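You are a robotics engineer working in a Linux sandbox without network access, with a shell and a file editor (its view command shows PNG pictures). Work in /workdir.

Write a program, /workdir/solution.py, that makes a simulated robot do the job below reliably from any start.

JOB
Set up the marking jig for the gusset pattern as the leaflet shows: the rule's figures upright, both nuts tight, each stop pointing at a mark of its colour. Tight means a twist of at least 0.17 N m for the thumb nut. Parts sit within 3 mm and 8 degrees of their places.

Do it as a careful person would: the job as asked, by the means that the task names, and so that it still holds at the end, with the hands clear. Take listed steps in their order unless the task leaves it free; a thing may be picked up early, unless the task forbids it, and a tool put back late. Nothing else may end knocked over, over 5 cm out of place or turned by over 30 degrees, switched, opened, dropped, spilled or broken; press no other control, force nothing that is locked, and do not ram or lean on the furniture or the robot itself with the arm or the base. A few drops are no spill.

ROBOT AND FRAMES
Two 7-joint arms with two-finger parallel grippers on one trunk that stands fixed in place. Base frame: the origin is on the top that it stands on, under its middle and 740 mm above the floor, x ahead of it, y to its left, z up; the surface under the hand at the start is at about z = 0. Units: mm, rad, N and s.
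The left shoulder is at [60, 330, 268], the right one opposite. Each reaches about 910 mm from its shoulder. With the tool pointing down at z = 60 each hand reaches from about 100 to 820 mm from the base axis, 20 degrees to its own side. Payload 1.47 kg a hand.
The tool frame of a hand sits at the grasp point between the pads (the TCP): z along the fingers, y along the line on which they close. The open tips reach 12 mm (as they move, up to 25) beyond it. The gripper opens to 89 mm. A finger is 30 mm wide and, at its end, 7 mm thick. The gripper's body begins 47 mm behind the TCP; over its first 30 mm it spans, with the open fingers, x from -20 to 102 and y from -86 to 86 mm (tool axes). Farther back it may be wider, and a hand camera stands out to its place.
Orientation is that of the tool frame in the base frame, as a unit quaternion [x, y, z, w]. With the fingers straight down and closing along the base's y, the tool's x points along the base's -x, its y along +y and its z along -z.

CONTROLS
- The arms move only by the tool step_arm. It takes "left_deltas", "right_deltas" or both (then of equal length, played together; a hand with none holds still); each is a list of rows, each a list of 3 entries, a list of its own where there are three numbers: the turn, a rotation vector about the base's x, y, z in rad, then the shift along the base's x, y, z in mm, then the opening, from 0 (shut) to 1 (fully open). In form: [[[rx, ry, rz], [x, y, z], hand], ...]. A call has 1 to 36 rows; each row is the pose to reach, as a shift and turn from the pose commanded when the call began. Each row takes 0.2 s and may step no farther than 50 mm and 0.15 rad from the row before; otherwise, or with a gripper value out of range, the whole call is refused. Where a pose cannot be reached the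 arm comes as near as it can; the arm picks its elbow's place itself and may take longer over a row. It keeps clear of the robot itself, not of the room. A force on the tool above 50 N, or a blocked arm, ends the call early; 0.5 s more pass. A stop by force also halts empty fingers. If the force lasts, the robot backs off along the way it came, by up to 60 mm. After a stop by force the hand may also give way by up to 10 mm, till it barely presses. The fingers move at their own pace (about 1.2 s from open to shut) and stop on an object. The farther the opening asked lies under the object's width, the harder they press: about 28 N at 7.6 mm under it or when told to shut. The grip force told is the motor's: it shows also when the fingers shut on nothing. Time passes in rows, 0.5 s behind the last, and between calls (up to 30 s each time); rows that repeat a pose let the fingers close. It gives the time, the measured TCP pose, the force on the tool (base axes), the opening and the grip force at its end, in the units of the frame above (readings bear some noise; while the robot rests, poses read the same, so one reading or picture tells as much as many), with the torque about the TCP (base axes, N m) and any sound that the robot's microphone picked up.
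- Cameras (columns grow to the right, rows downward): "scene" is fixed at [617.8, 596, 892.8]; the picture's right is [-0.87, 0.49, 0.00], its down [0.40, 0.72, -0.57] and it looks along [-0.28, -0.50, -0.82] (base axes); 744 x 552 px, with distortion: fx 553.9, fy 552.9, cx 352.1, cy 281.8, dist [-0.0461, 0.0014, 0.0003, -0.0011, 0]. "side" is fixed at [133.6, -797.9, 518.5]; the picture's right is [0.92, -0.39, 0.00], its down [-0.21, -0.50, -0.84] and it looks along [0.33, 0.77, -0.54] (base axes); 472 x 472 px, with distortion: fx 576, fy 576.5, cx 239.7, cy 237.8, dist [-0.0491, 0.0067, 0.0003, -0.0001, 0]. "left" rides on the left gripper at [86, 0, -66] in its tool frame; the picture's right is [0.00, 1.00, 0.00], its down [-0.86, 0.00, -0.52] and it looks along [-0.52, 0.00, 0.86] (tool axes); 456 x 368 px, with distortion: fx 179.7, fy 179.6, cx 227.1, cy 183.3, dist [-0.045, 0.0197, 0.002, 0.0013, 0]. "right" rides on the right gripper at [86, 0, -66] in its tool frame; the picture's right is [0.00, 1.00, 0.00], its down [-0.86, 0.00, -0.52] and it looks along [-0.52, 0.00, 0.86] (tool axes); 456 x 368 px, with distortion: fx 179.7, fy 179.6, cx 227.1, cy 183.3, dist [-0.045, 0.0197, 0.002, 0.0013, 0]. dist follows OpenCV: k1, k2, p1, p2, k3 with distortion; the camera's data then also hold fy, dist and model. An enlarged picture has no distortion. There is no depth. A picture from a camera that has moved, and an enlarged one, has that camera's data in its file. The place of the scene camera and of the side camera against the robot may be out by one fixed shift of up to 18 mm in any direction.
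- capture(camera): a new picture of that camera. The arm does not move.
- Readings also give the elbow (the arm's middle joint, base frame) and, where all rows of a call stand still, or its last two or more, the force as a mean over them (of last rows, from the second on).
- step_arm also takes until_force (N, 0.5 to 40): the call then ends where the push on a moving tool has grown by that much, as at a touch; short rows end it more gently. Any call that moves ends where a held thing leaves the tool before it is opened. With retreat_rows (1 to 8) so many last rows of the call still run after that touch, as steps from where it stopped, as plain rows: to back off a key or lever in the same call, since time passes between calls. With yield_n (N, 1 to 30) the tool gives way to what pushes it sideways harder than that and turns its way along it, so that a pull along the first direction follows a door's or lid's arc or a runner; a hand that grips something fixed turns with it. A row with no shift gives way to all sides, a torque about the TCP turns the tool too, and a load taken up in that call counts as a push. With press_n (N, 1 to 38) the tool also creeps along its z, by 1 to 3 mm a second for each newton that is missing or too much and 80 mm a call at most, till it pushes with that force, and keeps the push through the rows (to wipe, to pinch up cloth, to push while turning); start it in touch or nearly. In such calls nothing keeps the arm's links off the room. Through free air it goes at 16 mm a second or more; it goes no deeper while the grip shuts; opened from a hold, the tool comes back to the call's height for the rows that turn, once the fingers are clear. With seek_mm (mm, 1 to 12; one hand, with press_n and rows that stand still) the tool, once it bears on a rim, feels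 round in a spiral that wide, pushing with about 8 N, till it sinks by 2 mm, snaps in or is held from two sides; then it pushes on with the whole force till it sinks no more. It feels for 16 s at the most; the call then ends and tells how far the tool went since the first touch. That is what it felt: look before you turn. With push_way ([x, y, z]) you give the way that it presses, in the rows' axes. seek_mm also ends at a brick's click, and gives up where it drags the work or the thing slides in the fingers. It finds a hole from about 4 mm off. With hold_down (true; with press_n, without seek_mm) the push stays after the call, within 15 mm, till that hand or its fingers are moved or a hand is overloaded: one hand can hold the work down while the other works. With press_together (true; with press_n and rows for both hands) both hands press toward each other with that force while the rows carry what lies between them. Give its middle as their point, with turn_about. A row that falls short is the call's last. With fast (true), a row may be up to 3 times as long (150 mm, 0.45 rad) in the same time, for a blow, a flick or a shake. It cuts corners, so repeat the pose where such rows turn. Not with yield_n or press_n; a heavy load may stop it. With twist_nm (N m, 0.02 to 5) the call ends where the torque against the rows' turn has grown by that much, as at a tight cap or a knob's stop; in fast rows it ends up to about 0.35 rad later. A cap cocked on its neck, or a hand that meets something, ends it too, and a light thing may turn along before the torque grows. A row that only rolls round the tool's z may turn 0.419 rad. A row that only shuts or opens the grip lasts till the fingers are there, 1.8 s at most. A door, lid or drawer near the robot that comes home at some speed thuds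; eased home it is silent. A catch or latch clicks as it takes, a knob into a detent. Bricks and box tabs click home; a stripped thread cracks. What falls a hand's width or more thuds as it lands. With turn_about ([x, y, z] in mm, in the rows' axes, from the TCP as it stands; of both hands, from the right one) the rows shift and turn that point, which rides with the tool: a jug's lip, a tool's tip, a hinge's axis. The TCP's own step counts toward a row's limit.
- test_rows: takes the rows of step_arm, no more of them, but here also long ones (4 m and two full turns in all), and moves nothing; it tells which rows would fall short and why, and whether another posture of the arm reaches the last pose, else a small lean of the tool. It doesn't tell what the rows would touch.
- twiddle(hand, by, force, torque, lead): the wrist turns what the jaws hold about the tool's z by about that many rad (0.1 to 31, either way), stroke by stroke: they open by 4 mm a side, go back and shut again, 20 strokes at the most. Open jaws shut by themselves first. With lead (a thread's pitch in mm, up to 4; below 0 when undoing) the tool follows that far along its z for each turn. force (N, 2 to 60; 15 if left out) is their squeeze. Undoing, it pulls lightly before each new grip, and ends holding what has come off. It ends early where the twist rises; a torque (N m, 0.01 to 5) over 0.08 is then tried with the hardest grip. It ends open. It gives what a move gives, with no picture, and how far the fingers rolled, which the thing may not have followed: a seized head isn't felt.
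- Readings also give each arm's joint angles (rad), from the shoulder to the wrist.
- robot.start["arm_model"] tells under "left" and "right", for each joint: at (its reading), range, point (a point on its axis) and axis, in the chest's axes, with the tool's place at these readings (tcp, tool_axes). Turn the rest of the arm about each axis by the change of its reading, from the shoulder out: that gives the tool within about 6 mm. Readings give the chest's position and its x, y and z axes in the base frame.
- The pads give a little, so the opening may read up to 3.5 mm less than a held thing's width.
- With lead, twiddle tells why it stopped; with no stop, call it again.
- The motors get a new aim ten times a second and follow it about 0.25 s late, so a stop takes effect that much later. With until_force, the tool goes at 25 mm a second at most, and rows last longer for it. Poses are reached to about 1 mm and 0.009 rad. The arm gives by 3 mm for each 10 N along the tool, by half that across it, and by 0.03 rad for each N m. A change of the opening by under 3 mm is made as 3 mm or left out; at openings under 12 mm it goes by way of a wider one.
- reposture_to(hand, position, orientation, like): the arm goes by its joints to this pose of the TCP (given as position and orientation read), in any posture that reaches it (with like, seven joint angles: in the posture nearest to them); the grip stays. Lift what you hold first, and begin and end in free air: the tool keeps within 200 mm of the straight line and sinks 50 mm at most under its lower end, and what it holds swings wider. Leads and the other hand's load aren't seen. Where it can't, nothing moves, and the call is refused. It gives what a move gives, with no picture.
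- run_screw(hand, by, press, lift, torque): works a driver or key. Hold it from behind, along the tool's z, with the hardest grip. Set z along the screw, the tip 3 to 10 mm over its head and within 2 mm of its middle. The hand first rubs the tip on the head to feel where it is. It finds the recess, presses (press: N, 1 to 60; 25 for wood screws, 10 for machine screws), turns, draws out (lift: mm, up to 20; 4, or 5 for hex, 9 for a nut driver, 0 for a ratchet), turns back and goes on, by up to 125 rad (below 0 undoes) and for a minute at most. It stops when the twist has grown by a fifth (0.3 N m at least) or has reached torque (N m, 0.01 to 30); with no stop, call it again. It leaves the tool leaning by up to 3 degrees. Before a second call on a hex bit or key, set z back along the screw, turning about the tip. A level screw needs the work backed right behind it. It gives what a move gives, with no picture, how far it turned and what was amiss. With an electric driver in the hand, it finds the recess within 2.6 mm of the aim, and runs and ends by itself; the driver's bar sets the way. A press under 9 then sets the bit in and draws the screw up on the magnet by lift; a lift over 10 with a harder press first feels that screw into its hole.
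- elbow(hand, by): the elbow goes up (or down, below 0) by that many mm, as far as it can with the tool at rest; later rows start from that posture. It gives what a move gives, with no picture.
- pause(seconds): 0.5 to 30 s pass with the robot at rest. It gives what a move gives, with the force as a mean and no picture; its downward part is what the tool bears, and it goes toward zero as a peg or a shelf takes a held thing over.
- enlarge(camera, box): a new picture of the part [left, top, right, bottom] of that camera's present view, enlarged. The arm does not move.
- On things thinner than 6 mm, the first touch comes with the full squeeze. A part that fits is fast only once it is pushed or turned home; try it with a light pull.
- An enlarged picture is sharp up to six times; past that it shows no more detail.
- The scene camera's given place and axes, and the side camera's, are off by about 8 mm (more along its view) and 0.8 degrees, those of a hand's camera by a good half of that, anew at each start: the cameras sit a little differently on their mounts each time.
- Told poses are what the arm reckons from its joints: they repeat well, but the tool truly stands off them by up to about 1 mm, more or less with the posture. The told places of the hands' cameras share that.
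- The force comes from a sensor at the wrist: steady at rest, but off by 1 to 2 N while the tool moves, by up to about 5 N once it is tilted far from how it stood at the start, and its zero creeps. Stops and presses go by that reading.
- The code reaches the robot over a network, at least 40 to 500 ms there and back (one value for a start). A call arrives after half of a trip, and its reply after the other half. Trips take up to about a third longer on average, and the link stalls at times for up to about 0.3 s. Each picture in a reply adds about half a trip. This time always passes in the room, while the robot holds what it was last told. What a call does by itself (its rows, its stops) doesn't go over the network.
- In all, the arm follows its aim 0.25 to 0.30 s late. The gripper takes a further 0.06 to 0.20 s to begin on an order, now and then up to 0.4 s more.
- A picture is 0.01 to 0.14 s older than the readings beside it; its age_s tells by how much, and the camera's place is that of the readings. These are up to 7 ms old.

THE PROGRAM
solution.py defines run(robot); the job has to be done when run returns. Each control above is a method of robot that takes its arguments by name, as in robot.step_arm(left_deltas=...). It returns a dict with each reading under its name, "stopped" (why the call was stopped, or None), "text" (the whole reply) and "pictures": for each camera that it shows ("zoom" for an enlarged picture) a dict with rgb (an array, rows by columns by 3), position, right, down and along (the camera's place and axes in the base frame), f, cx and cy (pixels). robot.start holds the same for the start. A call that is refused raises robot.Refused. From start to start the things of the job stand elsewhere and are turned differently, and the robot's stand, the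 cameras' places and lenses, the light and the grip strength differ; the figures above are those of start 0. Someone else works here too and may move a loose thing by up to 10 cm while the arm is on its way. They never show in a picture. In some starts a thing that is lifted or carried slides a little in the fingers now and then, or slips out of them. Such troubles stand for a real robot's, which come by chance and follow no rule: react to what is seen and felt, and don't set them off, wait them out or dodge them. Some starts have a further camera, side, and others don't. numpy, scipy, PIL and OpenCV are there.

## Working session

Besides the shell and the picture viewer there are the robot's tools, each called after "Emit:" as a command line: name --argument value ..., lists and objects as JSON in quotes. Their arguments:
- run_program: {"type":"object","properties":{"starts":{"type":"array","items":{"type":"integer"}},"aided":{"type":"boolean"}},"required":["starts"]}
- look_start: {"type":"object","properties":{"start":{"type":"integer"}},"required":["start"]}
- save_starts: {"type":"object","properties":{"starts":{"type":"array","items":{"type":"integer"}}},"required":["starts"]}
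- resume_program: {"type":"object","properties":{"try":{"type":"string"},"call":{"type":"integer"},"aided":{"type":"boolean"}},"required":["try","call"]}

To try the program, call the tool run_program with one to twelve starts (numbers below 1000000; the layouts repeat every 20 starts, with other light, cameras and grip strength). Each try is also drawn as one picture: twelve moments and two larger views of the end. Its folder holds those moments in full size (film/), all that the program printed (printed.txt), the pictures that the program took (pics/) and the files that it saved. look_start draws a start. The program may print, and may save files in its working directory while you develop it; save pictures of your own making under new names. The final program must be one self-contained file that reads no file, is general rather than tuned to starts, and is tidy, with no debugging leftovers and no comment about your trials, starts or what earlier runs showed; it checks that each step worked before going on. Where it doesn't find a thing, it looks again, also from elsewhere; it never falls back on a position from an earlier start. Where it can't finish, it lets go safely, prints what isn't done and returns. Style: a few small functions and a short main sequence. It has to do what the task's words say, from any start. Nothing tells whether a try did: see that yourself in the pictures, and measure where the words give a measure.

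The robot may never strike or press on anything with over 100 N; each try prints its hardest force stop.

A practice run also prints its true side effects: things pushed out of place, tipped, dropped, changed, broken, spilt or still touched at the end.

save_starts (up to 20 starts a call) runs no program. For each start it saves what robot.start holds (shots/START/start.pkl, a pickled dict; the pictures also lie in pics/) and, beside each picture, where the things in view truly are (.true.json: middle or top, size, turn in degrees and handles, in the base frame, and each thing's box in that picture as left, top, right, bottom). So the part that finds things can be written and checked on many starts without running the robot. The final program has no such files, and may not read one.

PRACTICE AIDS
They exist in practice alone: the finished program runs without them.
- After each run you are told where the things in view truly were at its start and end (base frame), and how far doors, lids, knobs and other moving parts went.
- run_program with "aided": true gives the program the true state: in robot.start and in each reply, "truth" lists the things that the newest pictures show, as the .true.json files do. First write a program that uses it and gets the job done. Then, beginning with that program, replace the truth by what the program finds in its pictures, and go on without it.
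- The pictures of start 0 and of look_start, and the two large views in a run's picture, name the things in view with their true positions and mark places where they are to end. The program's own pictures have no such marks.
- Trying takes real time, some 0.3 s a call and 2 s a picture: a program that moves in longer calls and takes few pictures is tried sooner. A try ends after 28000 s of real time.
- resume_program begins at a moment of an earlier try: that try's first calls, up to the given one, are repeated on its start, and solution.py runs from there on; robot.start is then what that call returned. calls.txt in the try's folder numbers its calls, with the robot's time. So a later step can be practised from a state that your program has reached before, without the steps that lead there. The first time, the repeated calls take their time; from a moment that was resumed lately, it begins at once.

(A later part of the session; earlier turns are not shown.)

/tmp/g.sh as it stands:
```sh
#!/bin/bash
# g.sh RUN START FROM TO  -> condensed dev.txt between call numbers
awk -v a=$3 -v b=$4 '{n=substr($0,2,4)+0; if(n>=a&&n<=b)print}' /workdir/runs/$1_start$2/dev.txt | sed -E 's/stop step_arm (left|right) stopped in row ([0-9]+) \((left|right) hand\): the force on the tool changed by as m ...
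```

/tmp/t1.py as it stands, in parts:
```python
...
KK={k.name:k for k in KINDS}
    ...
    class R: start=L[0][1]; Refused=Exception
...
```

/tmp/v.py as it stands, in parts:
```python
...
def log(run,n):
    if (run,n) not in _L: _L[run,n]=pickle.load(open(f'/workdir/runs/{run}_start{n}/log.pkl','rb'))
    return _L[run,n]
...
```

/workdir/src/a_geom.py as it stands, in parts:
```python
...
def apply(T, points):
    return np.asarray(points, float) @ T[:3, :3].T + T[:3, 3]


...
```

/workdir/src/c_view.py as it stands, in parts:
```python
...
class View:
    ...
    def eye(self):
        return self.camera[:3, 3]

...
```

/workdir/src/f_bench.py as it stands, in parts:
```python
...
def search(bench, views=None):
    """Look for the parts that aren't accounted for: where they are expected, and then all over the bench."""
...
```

View /tmp/m.png

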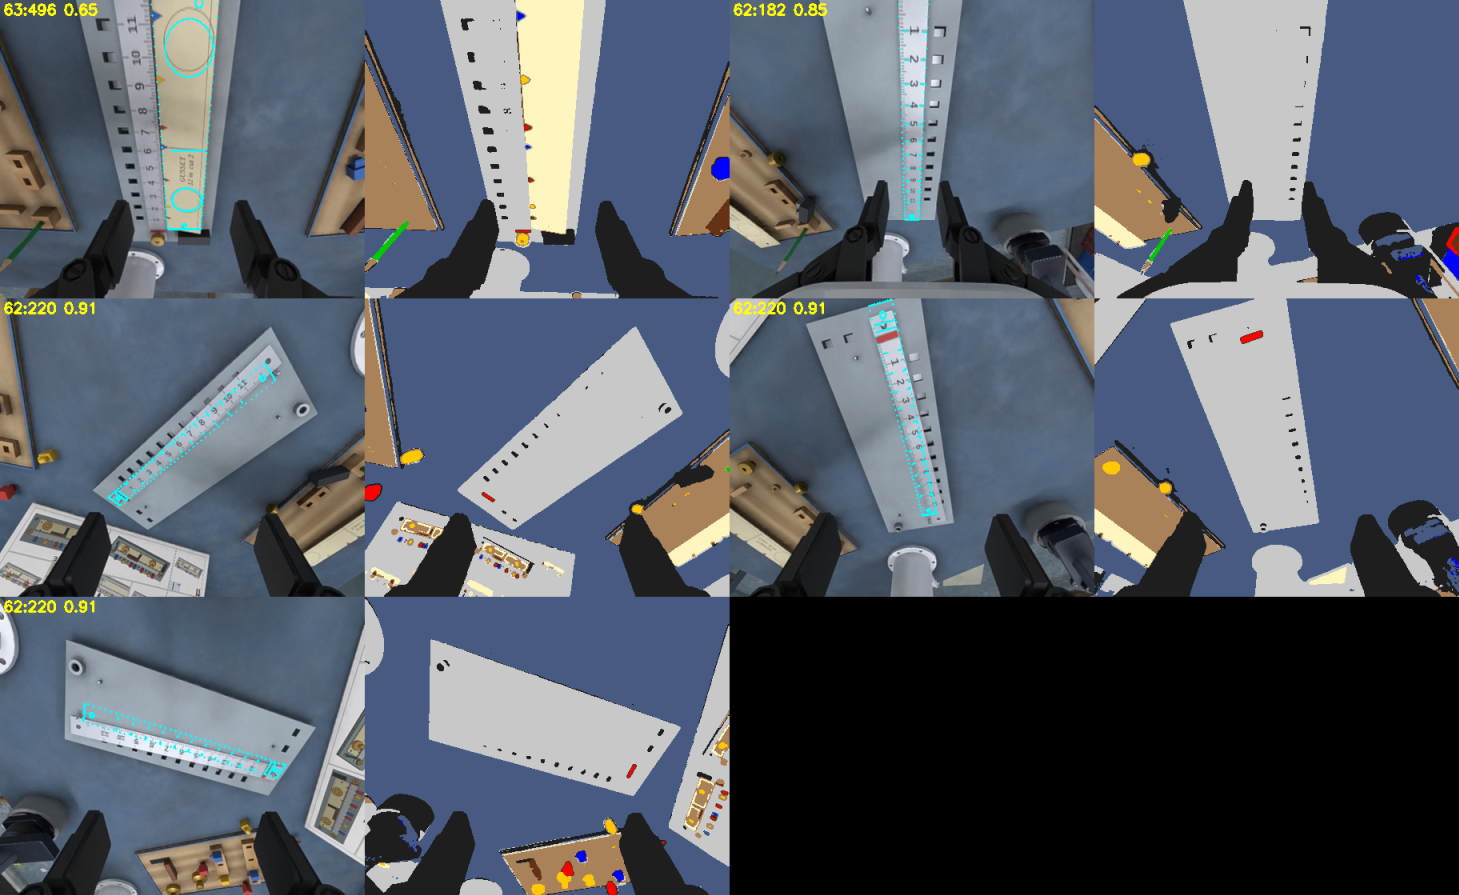

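```bash
cd /workdir; cat /tmp/r1.py | head -40; cat /tmp/hd.py; cat /tmp/pl.py; python /tmp/v.py 027:63:483:0:1 027:63:485:0:1 027:63:485:1:1 027:63:489:1:1; python -c "
from PIL import Image; im=Image.open('/tmp/m.png'); print(im.size)"
```

```text
exec(open('/tmp/ds.py').read())
KK={k.name:k for k in KINDS}
class Mock:
    class Refused(Exception): pass
    def __init__(s,n): s.start=pickle.load(open(f'/workdir/shots/{n}/start.pkl','rb'))
def bench_at(run,n,call):
    LOG=pickle.load(open(f'/workdir/runs/{run}_start{n}/log.pkl','rb'))
    st=[e for e in LOG if e[0]=='state' and e[1]<=call][-1]
    b=Bench(Mock(n%20 if not os.path.exists(f'/workdir/shots/{n}') else n)); s=st[2]; b.top=st[3]
    s=s[(run_ if "run_" in dir() else run)>"025":]; b.jig=Thing(JIG,s[2][1]); b.set_leaflet(s[3][1]); b.trays=[Thing(LEFT_TRAY,s[4][1]),Thing(RIGHT_TRAY,s[5][1])]
    b.parts=[Thing(KK[k].shape,T,KK[k],pl) for k,T,pl in s[6:]]
    return b,LOG
if __name__=='__main__':
    b,LOG=bench_at('015',0,717)
    v=[e for e in LOG if e[0]=='refit'][-1][4][-1]
    arm=b.arms[0]; arm.pose=v['tool']; print(arm.pose.round(2))
    arm.reply=dict(arm.reply); arm.reply['left_joint angles']=[1.9,.5,-.9,2.1,.6,.6,.3]
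    goal=pointing_down(290,600,280,np.radians(230))
    tw=arm.chain.twist_to(arm.reading('joint angles'),goal); print(tw)
    space=Space(b.things()); hand=hand_shape(90)
    for T in [arm.pose,goal]+rows_between(lifted(arm.pose,100),goal,48,tw):
        print(T[:3,3].round(),round(space.clearance(hand,T,30),1),round(space.clearance(WRIST,arm.wrist(T),30),1),round((arm.distance_to(apply(T,(0,0,-250)))-200)/4,1))
import sys,time
args=sys.argv[1:]; sys.argv=['x']
exec(open('/tmp/v.py').read().split("if __name__=='__main__':\n    ims")[0])
def about(c,turn): return pose(c)@pose(turn=turn)@pose(-np.array(c,float))
q=np.pi/2
import json
def over(run,n,count=8):
    L=log(run,n); s0=L[0][1]; vs=[m for e in L if e[0]=='locate' for m in e[4]]
    class R: start=s0; Refused=Exception
    arms=[Arm(R,'left'),Arm(R,'right')]; out=[]
    for arm in arms:
        m=max(vs,key=lambda m:m['tool'][1,3]*arm.outward); arm.mount,arm.grey=m['mount'],m['grey']
    for k,f in list(files(run,n).items())[:count]:
        j=json.load(open(f[:-4]+'.json')); j['rgb']=np.array(Image.open(f).convert('RGB'))
        arm=arms[int(j['position'][1]<0)]
        out.append(View(j,shifted(told_camera(j)@inv(MOUNT),-arm.camera_offset),arm.mount,88.8,arm.grey))
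    return out
# offline planner on a logged state:  exec, then b=state(run,n,call)
import sys,time,pickle,glob,os
exec("".join(open(f).read() for f in sorted(glob.glob('/workdir/src/[a-y]*.py'))))
KK={k.name:k for k in KINDS}
def mockplay(arm,poses,**o):
    arm.parked=False
    q=arm.chain.solve(poses[-1])
    if q is None: print('   !!',arm.side,poses[-1][:3,3].round()); q=arm.reading('joint angles')
    r=dict(arm.reply); r[arm.side+'_joint angles']=q; r[arm.side+'_width']=arm.asked; arm.reply=r; arm.pose=poses[-1]
    arm.rows=getattr(arm,'rows',0)+len(poses)
    return True
def mockre(arm,T,j):
    arm.pose=T
    r=dict(arm.reply); r[arm.side+'_joint angles']=np.array(j); arm.reply=r
Arm.raise_elbow=lambda s:(mockre(s,s.pose,s.chain.solve(s.pose)),setattr(s,"parked",False)); Arm.reposture=mockre; Arm.play=mockplay; Arm.can_play=lambda s,p:all(s.chain.solve(T) is not None for T in p[-3:])
_L={}
def LOG(run,n):
    if (run,n) not in _L: _L[run,n]=pickle.load(open(f'/workdir/runs/{run}_start{n}/log.pkl','rb'))
    return _L[run,n]
def state(run,n,call):
    L=LOG(run,n)
    class R: start=L[0][1]; Refused=Exception
    st=[e for e in L if e[0]=='state' and e[1]<=call][-1]
    b=Bench(R); s=st[2][run>"025":]; b.top=st[3]
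    b.jig=Thing(JIG,s[2][1]); b.set_leaflet(s[3][1]); b.trays=[Thing(LEFT_TRAY,s[4][1]),Thing(RIGHT_TRAY,s[5][1])]
    b.parts=[Thing(KK[k].shape,T,KK[k],pl) for k,T,pl in s[6:]]
    return b
def P(T): return f"{T[:3, 3].round(1)} yaw{np.degrees(yaw_of(T)):.0f} up{np.degrees(np.arccos(T[2, 2].clip(-1, 1))):.0f}"
def L_(leg):
    g=leg.grasp
    return f"{leg.take.part.kind.name} {leg.arm.side} from {P(leg.take.pose)} w{g.width:.1f}/{g.opening:.0f} gc{g.cost:.1f} lean{lean_of(leg.take.pose @ g.pose):.0f}>{lean_of(leg.give.pose @ g.pose):.0f} str {leg.take.strain(leg.arm):.1f} {leg.give.strain(leg.arm):.1f} tight {leg.take.tightness(g):.1f} {leg.give.tightness(g):.1f} "+("SEAT " if leg.give.place is not None else "REST ")+P(leg.give.pose)
(1459, 597)
```

View /tmp/m.png

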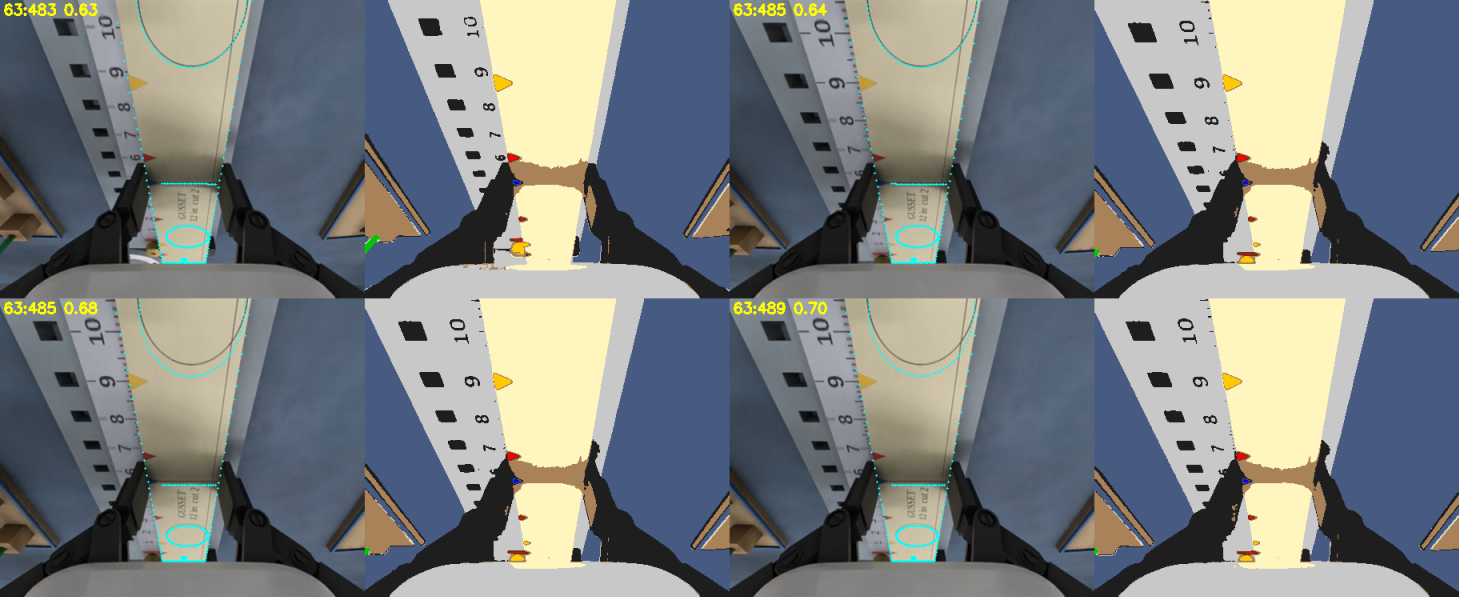

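```bash
cd /workdir; for n in 75 72 77; do echo == $n; grep -B6 -A4 "TROUBLE in go" runs/027_start$n/dev.txt | cut -c1-260; done; echo == 71; grep -n "NO LEG\|LEG pattern\|TROUBLE\|locate pattern\|RESURVEY\|LEG fence" runs/027_start71/dev.txt | cut -c1-220
```

```text
== 75
[ 426   1032] LEG pattern left from [338.7 492.2  21.3] yaw-14.3 up0.0 w58.0/69 gc0.0 lean0>0 str 0.2 0.0 tight 0.3 0.4 SEAT [326.6  69.8  19.8] yaw-90.0 up0.0 0.1s
[ 429   1036]    see pattern m0.87 d[-0.5 -0.1 -0.4] a0.3 [338.2 492.1  21. ] yaw-14.4 up0.3 | err [-0.8  1.1 -0. ] tyaw -14.0 ttilt 0
[ 431   1041]    see pattern m0.88 d[-0.1 -0.2  0.4] a0.1 [338.1 491.9  21.4] yaw-14.4 up0.4 | err [-0.9  0.9  0.4] tyaw -14.0 ttilt 0
[ 433   1046]    grip 55.5 -> 58.0 17.5N F[0.  0.4 1.4] at [338.  491.9  39.2] q[ 0.6 -0.2 -1.2  2.8 -0.3  0.5 -0.5]
[ 436   1052]    stop step_arm left stopped in row 11 (left hand): the held thing left the tool; the commanded pose is now the measured one [328.1, 122.4, 72.5] [0.4, 0.8, 0.7] 
[ 437   1053]    PLAY failed left [52.8  9.2] q[ 1.2  -0.16 -0.57  2.7  -0.16  0.58 -0.64]
[ 437   1053] TROUBLE in go the left hand was stopped on its way
[ 438   1054]    grip 69.0 -> 69.6 0.1N F[0.4 0.7 0.7] at [328.1 122.5  72.4] q[ 1.2 -0.2 -0.6  2.7 -0.2  0.6 -0.6]
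[ 452   1074]    locate pattern at [328. 122.  26.] m0.18 [343.3 111.7  18.2] yaw99.1 up0.0 2.0s | no truth near
[ 464   1092]    elbow right q[-0.3 -0.5 -0.5  2.3 -0.2  1.3  0.2] [ -35.  -323.1  550. ]
[ 476   1114]    elbow left q[-0.3 -0.5 -0.5  2.3 -0.2  1.3  0.2] [-36.  325.1 550. ]
== 72
[ 236    500] LEG nut left from [487.6 251.3   6.9] yaw-175.6 up0.0 w24.0/35 gc0.7 lean0>0 str 0.0 0.4 tight 0.3 0.0 SEAT [148.1  34.8  29.2] yaw74.8 up0.0 0.6s
[ 239    504]    see nut m0.94 d[ 0.3 -0.5  0.1] a0.0 [487.9 250.8   7. ] yaw-175.6 up0.0 | no truth near
[ 241    508]    see nut m0.94 d[ 0.   0.1 -0.2] a0.1 [487.9 250.9   6.8] yaw-175.6 up0.1 | no truth near
[ 243    514]    grip 16.0 -> 24.0 27.6N F[-0.2 -0.1  1.1] at [487.9 250.9  39.1] q[ 0.3  0.2 -0.1  2.4  0.   0.5  0.2]
[ 246    518]    stop step_arm left stopped in row 8 (left hand): the held thing left the tool; the commanded pose is now the measured one [366.2, 174.2, 87.1] [-0.2, 0.0, 0.7] 
[ 247    519]    PLAY failed left [258.6  70.6] q[ 0.43 -0.17  0.05  2.69  0.01  0.62 -0.14]
[ 247    519] TROUBLE in go the left hand was stopped on its way
[ 248    520]    grip 35.0 -> 35.1 0.0N F[-0.1  0.3  1. ] at [365.9 174.1  87. ] q[ 0.4 -0.2  0.   2.7  0.   0.6 -0.1]
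[ 262    539]    locate nut at [366. 174.  32.] m0.10 [359.3 144.1  49. ] yaw95.2 up90.0 3.1s | no truth near
[ 275    564]    elbow right q[-0.3 -0.5 -0.4  2.3 -0.2  1.3  0.2] [ -35.1 -322.9  549.9]
[ 287    579]    elbow left q[-0.3 -0.5 -0.5  2.3 -0.2  1.3  0.2] [-36.9 325.  549.1]
--
[ 515   1104] LEG red stop right from [ 402.6 -390.7   19.3] yaw111.9 up0.0 w15.6/27 gc0.4 lean0>0 str 0.1 0.1 tight 0.3 0.0 SEAT [366.8   5.   19.9] yaw179.8 up0.0 0.8s
[ 518   1108]    see red stop m0.93 d[ 0.3  0.1 -0.1] a0.3 [ 402.9 -390.6   19.2] yaw111.7 up0.2 | err [0.1 0.1 0.1] tyaw 112.0 ttilt 0
[ 520   1112]    see red stop m0.94 d[-0.1  0.1 -0.2] a0.3 [ 402.8 -390.4   18.9] yaw111.9 up0.3 | err [ 0.   0.3 -0.2] tyaw 112.0 ttilt 0
[ 522   1118]    grip 7.6 -> 15.9 23.6N F[0.7 0.  0.1] at [ 397.4 -392.6   48.6] q[ 0.2 -0.  -0.4  2.7 -0.   0.5 -0.5]
[ 525   1123]    stop step_arm right stopped in row 13 (right hand): the held thing left the tool; the commanded pose is now the measured one [344.7, -35.7, 89.1] [1.0, 0.1, 0.1] 
[ 526   1124]    PLAY failed right [41.5 20.5] q[ 0.63  0.03  0.17  2.45 -0.    0.66 -0.4 ]
[ 526   1124] TROUBLE in go the right hand was stopped on its way
[ 527   1126]    grip 26.6 -> 26.4 0.0N F[ 0.8 -0.1  0.2] at [344.4 -35.8  88.9] q[ 0.6  0.   0.2  2.4 -0.   0.7 -0.4]
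[ 541   1145]    locate red stop at [348. -26.  29.] m0.20 [327.2 -31.5  55.7] yaw-103.1 up131.5 2.7s | no truth near
[ 554   1168]    elbow left q[-0.3 -0.5 -0.5  2.3 -0.2  1.3  0.2] [-35.1 324.1 550. ]
[ 566   1189]    elbow right q[-0.3 -0.5 -0.5  2.3 -0.2  1.3  0.2] [ -35.  -325.1  550.2]
== 77
[ 411    996] LEG pattern left from [295.2 518.8  21.6] yaw9.7 up0.0 w58.0/69 gc0.0 lean0>0 str 1.4 0.0 tight 0.3 0.4 SEAT [353.8 147.6  20. ] yaw140.9 up0.0 0.1s
[ 414   1005]    see pattern m0.85 d[-1.  -0.3  0.4] a0.2 [294.2 518.5  22. ] yaw9.7 up0.1 | err [-0.8 -0.5  1. ] tyaw 10.0 ttilt 0
[ 416   1009]    see pattern m0.86 d[ 0.   0.1 -0.8] a0.0 [294.2 518.6  21.2] yaw9.7 up0.2 | err [-0.8 -0.4  0.2] tyaw 10.0 ttilt 0
[ 418   1016]    grip 55.5 -> 58.1 17.3N F[ 0.2 -0.3  0.8] at [294.1 518.6  39.1] q[-0.4 -0.1 -0.3  2.8 -0.1  0.4  2.7]
[ 421   1024]    stop step_arm left stopped in row 27 (left hand): the held thing left the tool; the commanded pose is now the measured one [346.8, 197.5, 73.1] [0.3, -0.3, 0.0] 
[ 422   1026]    PLAY failed left [50.3 30.7] q[ 0.77 -0.23 -0.36  2.78 -0.15  0.58  0.4 ]
[ 422   1026] TROUBLE in go the left hand was stopped on its way
[ 423   1027]    grip 69.0 -> 68.6 0.1N F[0.3 0.  0.4] at [346.8 197.3  73.1] q[ 0.8 -0.2 -0.4  2.8 -0.2  0.6  0.4]
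[ 437   1049]    locate pattern at [347. 197.  26.] m0.26 [341.4 212.8   6.1] yaw172.8 up0.0 2.3s | err [ -1.6  -0.2 -15.9] tyaw -177.0 ttilt 9
[ 450   1077]    elbow right q[-0.3 -0.5 -0.5  2.3 -0.2  1.3  0.2] [ -35.  -323.1  549.9]
[ 462   1097]    elbow left q[-0.3 -0.5 -0.5  2.3 -0.2  1.3  0.2] [-34.8 322.9 550. ]
== 71
10:[  83    128]    locate pattern at [350. 502.  22.] m0.80 [351.6 499.3  23.7] yaw-13.4 up0.0 2.2s | err [-0.4 -1.7  2.7] tyaw -13.0 ttilt 0
196:[ 576   1435] LEG fence left from [301.6 370.7  22.5] yaw-102.9 up0.0 w55.5/66 gc0.6 lean0>0 str 1.0 0.0 tight 0.3 0.0 SEAT [169.  -49.3  20.7] yaw41.0 up0.1 1.1s
215:[ 606   1490] LEG pattern left from [351.6 499.3  23.7] yaw-13.4 up0.0 w58.0/69 gc0.0 lean0>0 str 0.1 0.0 tight 0.3 0.4 SEAT [281.2  70.3  19.5] yaw41.1 up0.0 0.1s
242:[ 636   1539] NO LEG pattern 0.3s
243:[ 636   1539] TROUBLE in plan_push no grasp reaches the pattern
246:[ 654   1559] RESURVEY [266.9  87.8  -0.3] yaw41.0 up0.0 ['[ 3.383e+02  4.381e+02 -2.000e-01] yaw-12.9 up0.1', '[ 344.3 -281.2    0. ] yaw-3.9 up0.0']
259:[ 714   1652]    locate pattern at [352. 496.  22.] m0.02 [354.5 502.   20.5] yaw169.4 up0.0 2.1s | no truth near
263:[ 750   1720]    locate pattern at [285.  69.  15.] m0.85 [279.9  70.5  20.5] yaw40.9 up0.0 1.0s | err [-1.1 -1.5  0.5] tyaw 41.0 ttilt 0
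265:[ 750   1720] NO LEG pattern 0.3s
266:[ 750   1720] TROUBLE in plan_push no grasp reaches the pattern
269:[ 768   1746] RESURVEY [265.9  84.8  -0.3] yaw40.9 up0.0 ['[336.7 443.1   0. ] yaw-13.4 up0.0', '[ 3.444e+02 -2.787e+02  1.000e-01] yaw-5.1 up0.0']
281:[ 825   1838]    locate pattern at [350. 501.  22.] m0.03 [351.3 509.5  15.4] yaw-13.5 up0.0 2.0s | no truth near
286:[ 873   1927]    locate pattern at [285.  69.  15.] m0.83 [279.4  69.6  21.5] yaw40.8 up0.0 1.3s | err [-1.6 -2.4  1.5] tyaw 41.0 ttilt 0
288:[ 873   1927] NO LEG pattern 0.3s
289:[ 873   1927] TROUBLE in plan_push no grasp reaches the pattern
292:[ 891   1947] RESURVEY [265.7  86.6   0. ] yaw40.9 up0.0 ['[336.7 439.1   0. ] yaw-12.8 up0.0', '[ 3.439e+02 -2.791e+02  1.000e-01] yaw-5.1 up0.1']
305:[ 951   2039]    locate pattern at [350. 497.  22.] m0.04 [351.3 509.1  15.5] yaw-13.5 up0.0 1.9s | no truth near
310:[1000   2128]    locate pattern at [285.  69.  15.] m0.83 [280.   70.1  20.7] yaw40.7 up0.0 1.6s | err [-1.  -1.9  0.7] tyaw 41.0 ttilt 0
408:[1200   2501] TROUBLE in take the yellow stop does not lie as expected
```

```bash
cd /workdir; /tmp/g.sh 027 71 606 656 200; echo; grep -n "camera\|searched" runs/027_start71/dev.txt | cut -c1-200 | head -5; echo ==77; grep -n "50 N\|above 50\|stop step_arm.*force on the tool \(rose\|passed\|exceed\)" runs/027_start77/dev.txt | cut -c1-260; grep "   stop " runs/027_start77/dev.txt | grep -v "changed by as much\|twist" | cut -c1-260;  grep -n "LEG\|TROUBLE\|PLACED\|locate pattern" runs/027_start77/dev.txt | sed -n 9,22p | cut -c1-200
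```

```text
[606 1490] LEG pattern left from [351.6 499.3 23.7] yaw-13.4 up0.0 w58.0/69 gc0.0 lean0>0 str 0.1 0.0 tight 0.3 0.4 SEAT [281.2 70.3 19.5] yaw41.1 up0.0 0.1s
[609 1496] see pattern m0.90 d[-0.1 2.6 -2.3] a0.3 [351.5 501.9 21.4] yaw-13.3 up0.3 | err [0.5 0.9 0.4] tyaw -13.0 tt 0
[611 1500] see pattern m0.84 d[-0. 0.5 -0.4] a0.2 [351.4 502.4 21. ] yaw-13.5 up0.3 | err [0.4 1.4 -0. ] tyaw -13.0 tt 0
[613 1507] grip 55.5 -> 58.0 18.0N F[0.1 0. 0.8] at [351.4 502.4 38.9] q[-0.3 -0. -0.3 2.7 -0. 0.4 -0.8]
[617 1514] see pattern m0.81 d[1.4 1.2 0.4] a0.3 [283. 71.7 52.8] yaw40.7 up0.2 | err [1. -1.3 1.8] tyaw 41.0 tt 0
[617 1514] jig d[-0.5 0.6 -0.2] a0.58
[618 1517] touch r4 [279.3, 68.3, 52.1] [0.1, -0.2, 1.8] 
[619 1518] feel short 1.1 at [279.1 69.2 51.9] F[-0.1 0.3 1.2]
[620 1518] see pattern m0.68 d[-0.8 -0.6 3. ] a0.7 [279.8 70.2 37.1] yaw40.8 up0.9 | err [-0.2 -1.8 4.1] tyaw 41.0 tt 2
[620 1518] see pattern m0.79 d[0.1 0.1 0.5] a1.8 [280.7 70.9 34.7] yaw40.8 up2.0 | err [0.7 -1.1 1.7] tyaw 41.0 tt 2
[620 1518] jig d[0.3 0.2 -0.1] a0.02
[621 1520] touch r1 [279.4, 69.1, 52.2] [1.9, 1.4, 0.6] 
[622 1521] feel short 2.1 at [279.2 69.1 52.2] F[1.9 1.7 0.6]
[623 1521] see pattern m0.77 d[0.5 0.3 0.9] a1.3 [281.5 71. 35.9] yaw40.6 up2.2 | err [1.6 -0.9 2.9] tyaw 41.0 tt 2
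[623 1521] jig d[-0. -0.3 0. ] a0.03
[624 1523] touch r1 [278.4, 67.8, 52.2] [0.2, -0.2, 1.5] 
[625 1524] feel short 2.5 at [278.3 68.6 51.7] F[0.3 -0.6 2.1]
[626 1524] see pattern m0.77 d[0.1 -0. 0.1] a0.4 [280.6 71.5 35.5] yaw40.3 up2.0 | err [1.6 -0.5 2.5] tyaw 41.0 tt 2
[626 1524] jig d[-0.4 0.8 0.2] a0.10
[627 1526] touch r1 [279.0, 69.4, 51.8] [1.0, 0.7, 0.9] 
[628 1528] feel short 2.9 at [279. 69.3 51.9] F[1.3 1.1 0.7]
[629 1529] touch r3 [278.9, 69.3, 51.0] [-0.1, 0.3, -0.2] 
[630 1530] feel short 17.3 at [279.3 69.5 51.1] F[0.4 0.8 0.1]
[631 1532] touch r7 [279.6, 68.8, 46.0] [0.5, 0.5, 1.0] 
[632 1534] feel short 12.5 at [279.5 69.1 46.3] F[2.2 1.6 0.9]
[633 1535] grip 69.0 -> 69.2 0.1N F[-0.2 0.2 0.1] at [279.5 69.1 46.3] q[-0.3 -0.1 1.2 2.7 0.2 0.5 1.5]
[636 1539] see pattern m0.89 d[0.5 -0.4 0.5] a1.0 [281. 71.1 20. ] yaw40.8 up1.0 | err [-0. -0.9 0. ] tyaw 41.0 tt 0
[636 1539] NO LEG pattern 0.3s
[636 1539] TROUBLE in plan_push no grasp reaches the pattern
[648 1555] elbow right q[-0.4 -0.5 -0.4 2.3 -0.2 1.3 0.2] [-27. -315. 552.2]
[654 1559] jig d[0. 0. 0.] a0.00
[654 1559] RESURVEY [266.9 87.8 -0.3] yaw41.0 up0.0 ['[3.383e+02 4.381e+02 -2.000e-01] yaw-12.9 up0.1', '[344.3 -281.2 0. ] yaw-3.9 up0.0']

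6:[  38     61] camera right True [267.8  88.9   0. ] yaw41.2 up0.0 [ 1.4 -1.6  0.7]
8:[  56    102] camera left True [266.3  87.6   0. ] yaw41.1 up0.0 [0.1 0.8 6.9]
36:[ 177    309] searched; missing [] leaflet [520.  70.   0.] yaw0.0 up0.0 trays ['[337.5 443.7  -0. ] yaw-14.2 up0.0', '[ 344.2 -278.8   -0. ] yaw-5.0 up0.0']
264:[ 750   1720] searched; missing [] leaflet [520.  70.   0.] yaw0.0 up0.0 trays ['[ 3.388e+02  4.419e+02 -2.000e-01] yaw-13.1 up0.1', '[ 344.3 -278.9   -0. ] yaw-5.0 up0.0']
287:[ 873   1927] searched; missing [] leaflet [520.  70.   0.] yaw0.0 up0.0 trays ['[3.384e+02 4.421e+02 1.000e-01] yaw-13.2 up0.0', '[ 344.2 -278.6    0. ] yaw-5.1 up0.1']
==77
38:[ 146    259]    stop step_arm left stopped in row 14 (left hand): the force on the tool passed its limit at 50 N (the readings are from after the [326.7, 111.7, 45.2] [-0.1, -0.9, 0.4] 
[ 146    259]    stop step_arm left stopped in row 14 (left hand): the force on the tool passed its limit at 50 N (the readings are from after the [326.7, 111.7, 45.2] [-0.1, -0.9, 0.4] 
[ 421   1024]    stop step_arm left stopped in row 27 (left hand): the held thing left the tool; the commanded pose is now the measured one [346.8, 197.5, 73.1] [0.3, -0.3, 0.0] 
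158:[ 385    954] LEG fence left from [251.8 361.3  21.8] yaw-159.2 up7.1 w55.5/66 gc0.8 lean14>10 str 1.0 0.1 tight 0.3 0.0 SEAT [493.2  56.9  20. ] yaw140.9 up0.0 1.3s
172:[ 409    996] PLACED fence off 0.7
173:[ 411    996] LEG pattern left from [295.2 518.8  21.6] yaw9.7 up0.0 w58.0/69 gc0.0 lean0>0 str 1.4 0.0 tight 0.3 0.4 SEAT [353.8 147.6  20. ] yaw140.9 up0.0 0.1s
179:[ 422   1026] TROUBLE in go the left hand was stopped on its way
181:[ 437   1049]    locate pattern at [347. 197.  26.] m0.26 [341.4 212.8   6.1] yaw172.8 up0.0 2.3s | err [ -1.6  -0.2 -15.9] tyaw -177.0 ttilt 9
184:[ 474   1116]    locate pattern at [341. 213.  15.] m0.72 [341.5 212.7  20.5] yaw-176.4 up8.4 2.2s | err [-1.4 -0.1 -1.5] tyaw -177.0 ttilt 9
187:[ 482   1128] LEG pattern right from [341.5 212.7  20.5] yaw-176.4 up8.4 w58.0/69 gc0.0 lean8>0 str 0.1 0.1 tight 1.4 0.4 SEAT [353.8 147.6  20. ] yaw140.9 up0.0 0.1s
203:[ 506   1169] PLACED pattern off 1.3
206:[ 518   1185] LEG red stop left from [ 350.6 -174.1   20.8] yaw-76.7 up0.0 w15.6/27 gc0.4 lean0>0 str 0.0 0.0 tight 0.3 0.0 SEAT [405.8   9.2  19.8] yaw140.9 up0.1 1.8s
220:[ 542   1228] PLACED red stop off 0.6
221:[ 544   1228] LEG red stop left from [ 424.4 -155.8   20.8] yaw-76.3 up0.0 w15.6/27 gc0.4 lean0>0 str 0.0 0.0 tight 0.3 0.0 SEAT [346.6  57.4  19.7] yaw141.1 up0.1 0.8s
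231:[ 564   1268] PLACED red stop off 0.3
233:[ 572   1283] LEG red stop right from [ 475.3 -240.1   18.9] yaw-43.8 up0.0 w19.5/30 gc0.4 lean0>0 str 0.1 0.1 tight 0.3 0.0 SEAT [287.5 105.3  19.8] yaw141.0 up0.1 0.4s
243:[ 592   1322] PLACED red stop off 0.3
```

```bash
cd /workdir; /tmp/g.sh 027 77 138 152 330; sed -n '145,147p' runs/027_start77/calls.txt | cut -c1-400; grep -l "passed its limit" runs/*/dev.txt | while read f; do echo $f; grep -B3 "passed its limit" $f | cut -c1-170; done | tail -60
```

```text
[139 242] grip 27.5 -> 30.0 17.4N F[0. 0.2 -0.1] at [307.2 441.6 39.7] q[-0.7 -0.3 0.4 2.9 0.2 0.4 2.7]
[143 252] see rule m0.67 d[-0.6 0.8 -1.1] a0.1 [325.2 112.2 58.6] yaw141.0 up0.3 | err [0.2 -0.8 -0.9] tyaw 141.0 tt 0
[143 252] see rule m0.67 d[-0.6 0.8 -1.1] a0.0 [325.2 112.2 58.7] yaw141.0 up0.3 | err [0.2 -0.8 -0.8] tyaw 141.0 tt 0
[143 252] jig d[0. 0.2 -0.3] a0.02
[145 255] see rule m0.69 d[0.1 0.1 0.1] a0.1 [325.1 112.3 40.8] yaw141.0 up0.2 | err [0.1 0.3 -0.7] tyaw 141.0 tt 0
[145 255] see rule m0.69 d[0.1 0.1 0.1] a0.1 [325.1 112.3 40.9] yaw141.0 up0.2 | err [0.1 0.3 -0.6] tyaw 141.0 tt 0
[145 255] jig d[-0.3 0.3 -0.2] a0.03
[146 259] stop step_arm left stopped in row 14 (left hand): the force on the tool passed its limit at 50 N (the readings are from after the [326.7, 111.7, 45.2] [-0.1, -0.9, 0.4] 
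[147 260] feel short 7.7 at [326.7 111.7 45.2] F[-0.3 0.3 0.2]
[148 262] grip 41.0 -> 41.2 0.0N F[-0.2 -0.2 -0.3] at [326.7 111.7 45.2] q[0.5 -0. 0.2 2.7 0. 0.5 -0. ]
[151 266] see rule m0.82 d[-0.2 0.7 1.1] a0.7 [324.8 112.9 20.6] yaw140.9 up0.8 | err [-1.2 0.9 0.1] tyaw 141.0 tt 0
[151 266] PLACED rule off 2.2
145 254.9 s enlarge
146 259.1 s step_arm
147 260.4 s pause
runs/027_start77/dev.txt
[ 145    255]    see rule m0.69 d[0.1 0.1 0.1] a0.1 [325.1 112.3  40.8] yaw141.0 up0.2 | err [ 0.1  0.3 -0.7] tyaw 141.0 ttilt 0
[ 145    255]    see rule m0.69 d[0.1 0.1 0.1] a0.1 [325.1 112.3  40.9] yaw141.0 up0.2 | err [ 0.1  0.3 -0.6] tyaw 141.0 ttilt 0
[ 145    255]    jig d[-0.3  0.3 -0.2] a0.03
[ 146    259]    stop step_arm left stopped in row 14 (left hand): the force on the tool passed its limit at 50 N (the readings are from after the [326.7, 111.7, 45.2] [-
```

```bash
cd /workdir; export OMP_NUM_THREADS=1 OPENBLAS_NUM_THREADS=1
cat > /tmp/strips.py <<'E'
# dataset of logged refits of strips with truth
import re
def refits(run,n,kinds):
    lines=[l for l in open(f'/workdir/runs/{run}_start{n}/dev.txt') if '   see ' in l]
    es=[e for e in log(run,n) if e[0]=='refit']
    assert len(lines)==len(es),(run,n,len(lines),len(es))
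    for l,e in zip(lines,es):
        if e[2] in kinds:
            m=re.search(r'err \[(.*?)\] tyaw (\S+) ttilt (\S+)',l)
            if m:
                err=np.array(m[1].split(),float); k=KK[e[2]]
                yield e, apply(e[-1][1],k.shape.centre)-err, float(m[2]), float(m[3])
def runs_(*rs):
    for r in rs:
        for d in sorted(glob.glob(f'/workdir/runs/{r}_start*')): yield r,int(d.split('start')[1])
def inhand(e): return e[7] is not None and not np.allclose(e[7],np.eye(4))
E
cat /tmp/hd.py /tmp/strips.py - > /tmp/t1.py <<'E'
for run,n in runs_('026','027'):
    for e,c,yaw,tilt in refits(run,n,('rule','pattern')):
        if inhand(e) and e[6][0]<3:
            k=KK[e[2]]; T=e[3]; R=T[:3,:3]
            print(run,n,e[1],e[2],'prior err',(R.T@(apply(T,k.shape.centre)-c)).round(1),'fit err',(R.T@(apply(e[-1][1],k.shape.centre)-c)).round(1),f'm{e[-1][0]:.2f}',tilt, 'cam', int(np.sign(e[7][:3,0]@R[:,0])))
E
python /tmp/t1.py | awk '{k=$1" "$2" "$4; if(k!=p)print; p=k}'
```

```text
026 40 143 rule prior err [0.5 0.6 0.7] fit err [-0.7  1.1  0. ] m0.83 0.0 cam 1
026 40 364 pattern prior err [-1.9  0.9 -0.4] fit err [-1.   1.4 -0.7] m0.84 0.0 cam 1
026 41 143 rule prior err [ 1.5 -0.3  0.7] fit err [-0.8 -0.1  0.6] m0.74 0.0 cam 1
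026 41 365 pattern prior err [ 1.2 -0.2 -0. ] fit err [-0.1 -0.1 -0.6] m0.86 0.0 cam 1
026 42 143 rule prior err [-1.1  0.   3. ] fit err [-0.9  0.2  1.4] m0.87 0.0 cam -1
026 42 488 pattern prior err [0.3 0.1 3.2] fit err [-0.7  0.1  1.5] m0.82 0.0 cam -1
026 43 153 rule prior err [-0.4  0.3 -1. ] fit err [ 0.3  0.4 -1. ] m0.81 0.0 cam 1
026 43 459 pattern prior err [-1.9  0.5  0.4] fit err [-0.1  0.5  0.2] m0.81 0.0 cam 1
026 44 143 rule prior err [1.6 0.5 0.3] fit err [ 0.7  0.4 -0.5] m0.88 0.0 cam 1
026 44 392 pattern prior err [1.  1.  0.8] fit err [-0.1  0.9 -0.5] m0.86 0.0 cam 1
026 47 153 rule prior err [-1.8 -0.9 -0.1] fit err [-0.4 -0.8  0.2] m0.84 0.0 cam -1
026 50 143 rule prior err [ 0.4  0.2 -0.1] fit err [-1.1  0.3 -0.6] m0.74 0.0 cam -1
026 50 434 pattern prior err [-1.1  0.1  1. ] fit err [ 0.2 -0.   0.3] m0.81 0.0 cam 1
026 51 144 rule prior err [ 0.6 -1.1  3.3] fit err [ 0.  -0.7  0.7] m0.77 0.0 cam 1
026 51 561 pattern prior err [ 2.  -0.9  0. ] fit err [-0.9 -0.4  0.3] m0.86 1.0 cam 1
026 53 153 rule prior err [ 0.1  1.7 -1. ] fit err [-1.5  1.9 -0.5] m0.79 0.0 cam 1
026 53 379 pattern prior err [-1.4  1.8 -0.4] fit err [-1.2  2.1 -0.3] m0.83 0.0 cam 1
026 54 144 rule prior err [ 1.   0.3 -0.1] fit err [-0.5  0.2 -0.9] m0.77 1.0 cam 1
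026 54 406 pattern prior err [-1.7  0.3  1.4] fit err [-0.5  0.4 -0.3] m0.76 0.0 cam -1
026 55 143 rule prior err [-0.7 -0.7  1.3] fit err [-0.8 -0.8  1.6] m0.84 0.0 cam 1
026 59 143 rule prior err [ 2.6 -0.7  0.9] fit err [ 1.3 -0.7  0.1] m0.77 0.0 cam 1
026 59 376 pattern prior err [ 1.9 -0.8  0.1] fit err [ 0.9 -0.8 -0. ] m0.87 0.0 cam 1
027 60 144 rule prior err [2.2 0.6 0.3] fit err [ 0.7  0.6 -0.3] m0.86 0.0 cam 1
027 60 370 pattern prior err [2.1 0.4 1.5] fit err [0.2 0.3 0. ] m0.79 1.0 cam 1
027 62 169 rule prior err [-1.1  0.1  0.4] fit err [ 0.   0.1 -0.2] m0.76 0.0 cam -1
027 63 181 rule prior err [-1.3 -0.3 -0.6] fit err [ 0.1 -0.1 -0. ] m0.82 0.0 cam -1
027 63 483 pattern prior err [ 1.7 -0.2  0.4] fit err [-1.  -0.3  0.2] m0.63 0.0 cam 1
027 65 143 rule prior err [ 2.4 -0.4  0.8] fit err [ 0.6 -0.4  0. ] m0.93 0.0 cam 1
027 65 376 pattern prior err [-1.5 -0.3  2.9] fit err [-1.  -0.3  0.6] m0.84 0.0 cam 1
027 66 143 rule prior err [-0.1 -0.4  0.8] fit err [ 0.2 -0.5 -0. ] m0.85 0.0 cam 1
027 66 387 pattern prior err [ 1.  -0.5  0.9] fit err [ 0.2 -0.6 -0. ] m0.86 0.0 cam 1
027 67 145 rule prior err [-2.2  0.5 -0.2] fit err [-1.1  0.3 -0.6] m0.89 0.0 cam -1
027 67 403 pattern prior err [-0.9 -0.6  0.1] fit err [-0.1 -0.7 -0.4] m0.86 0.0 cam -1
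027 68 147 rule prior err [ 1.6 -0.1 -0.6] fit err [ 0.2 -0.1 -0.6] m0.84 0.0 cam 1
027 68 413 pattern prior err [-1.  -0.   0.2] fit err [-0.9  0.1  0.3] m0.83 0.0 cam 1
027 71 196 rule prior err [-2.6 -0.3  0.3] fit err [-0.9 -0.1 -0. ] m0.74 0.0 cam 1
027 71 617 pattern prior err [-2.  -1.6  1.4] fit err [-0.1 -1.6  1.8] m0.81 0.0 cam 1
027 72 143 rule prior err [1.  0.1 0.6] fit err [0.  0.1 1.3] m0.88 0.0 cam 1
027 72 463 pattern prior err [ 1.   0.3 -0.3] fit err [ 0.6  0.3 -0.7] m0.79 0.0 cam 1
027 75 148 rule prior err [1.8 0.1 0.3] fit err [ 0.4 -0.1 -0.7] m0.84 0.0 cam 1
027 75 507 pattern prior err [-1.7  0.9 -0.1] fit err [-0.4  1.  -0.2] m0.85 1.0 cam -1
027 77 143 rule prior err [-1.6  0.7  0.2] fit err [-0.7  0.5 -0.9] m0.67 0.0 cam -1
027 77 493 pattern prior err [0.2 0.2 1.5] fit err [-0.4  0.  -0.4] m0.79 0.0 cam -1
027 78 143 rule prior err [1.4 0.3 0.3] fit err [ 0.5  0.7 -0.5] m0.80 0.0 cam 1
027 78 364 pattern prior err [ 0.6 -0.2 -0.2] fit err [ 0.3 -0.6 -0.8] m0.71 0.0 cam -1
```

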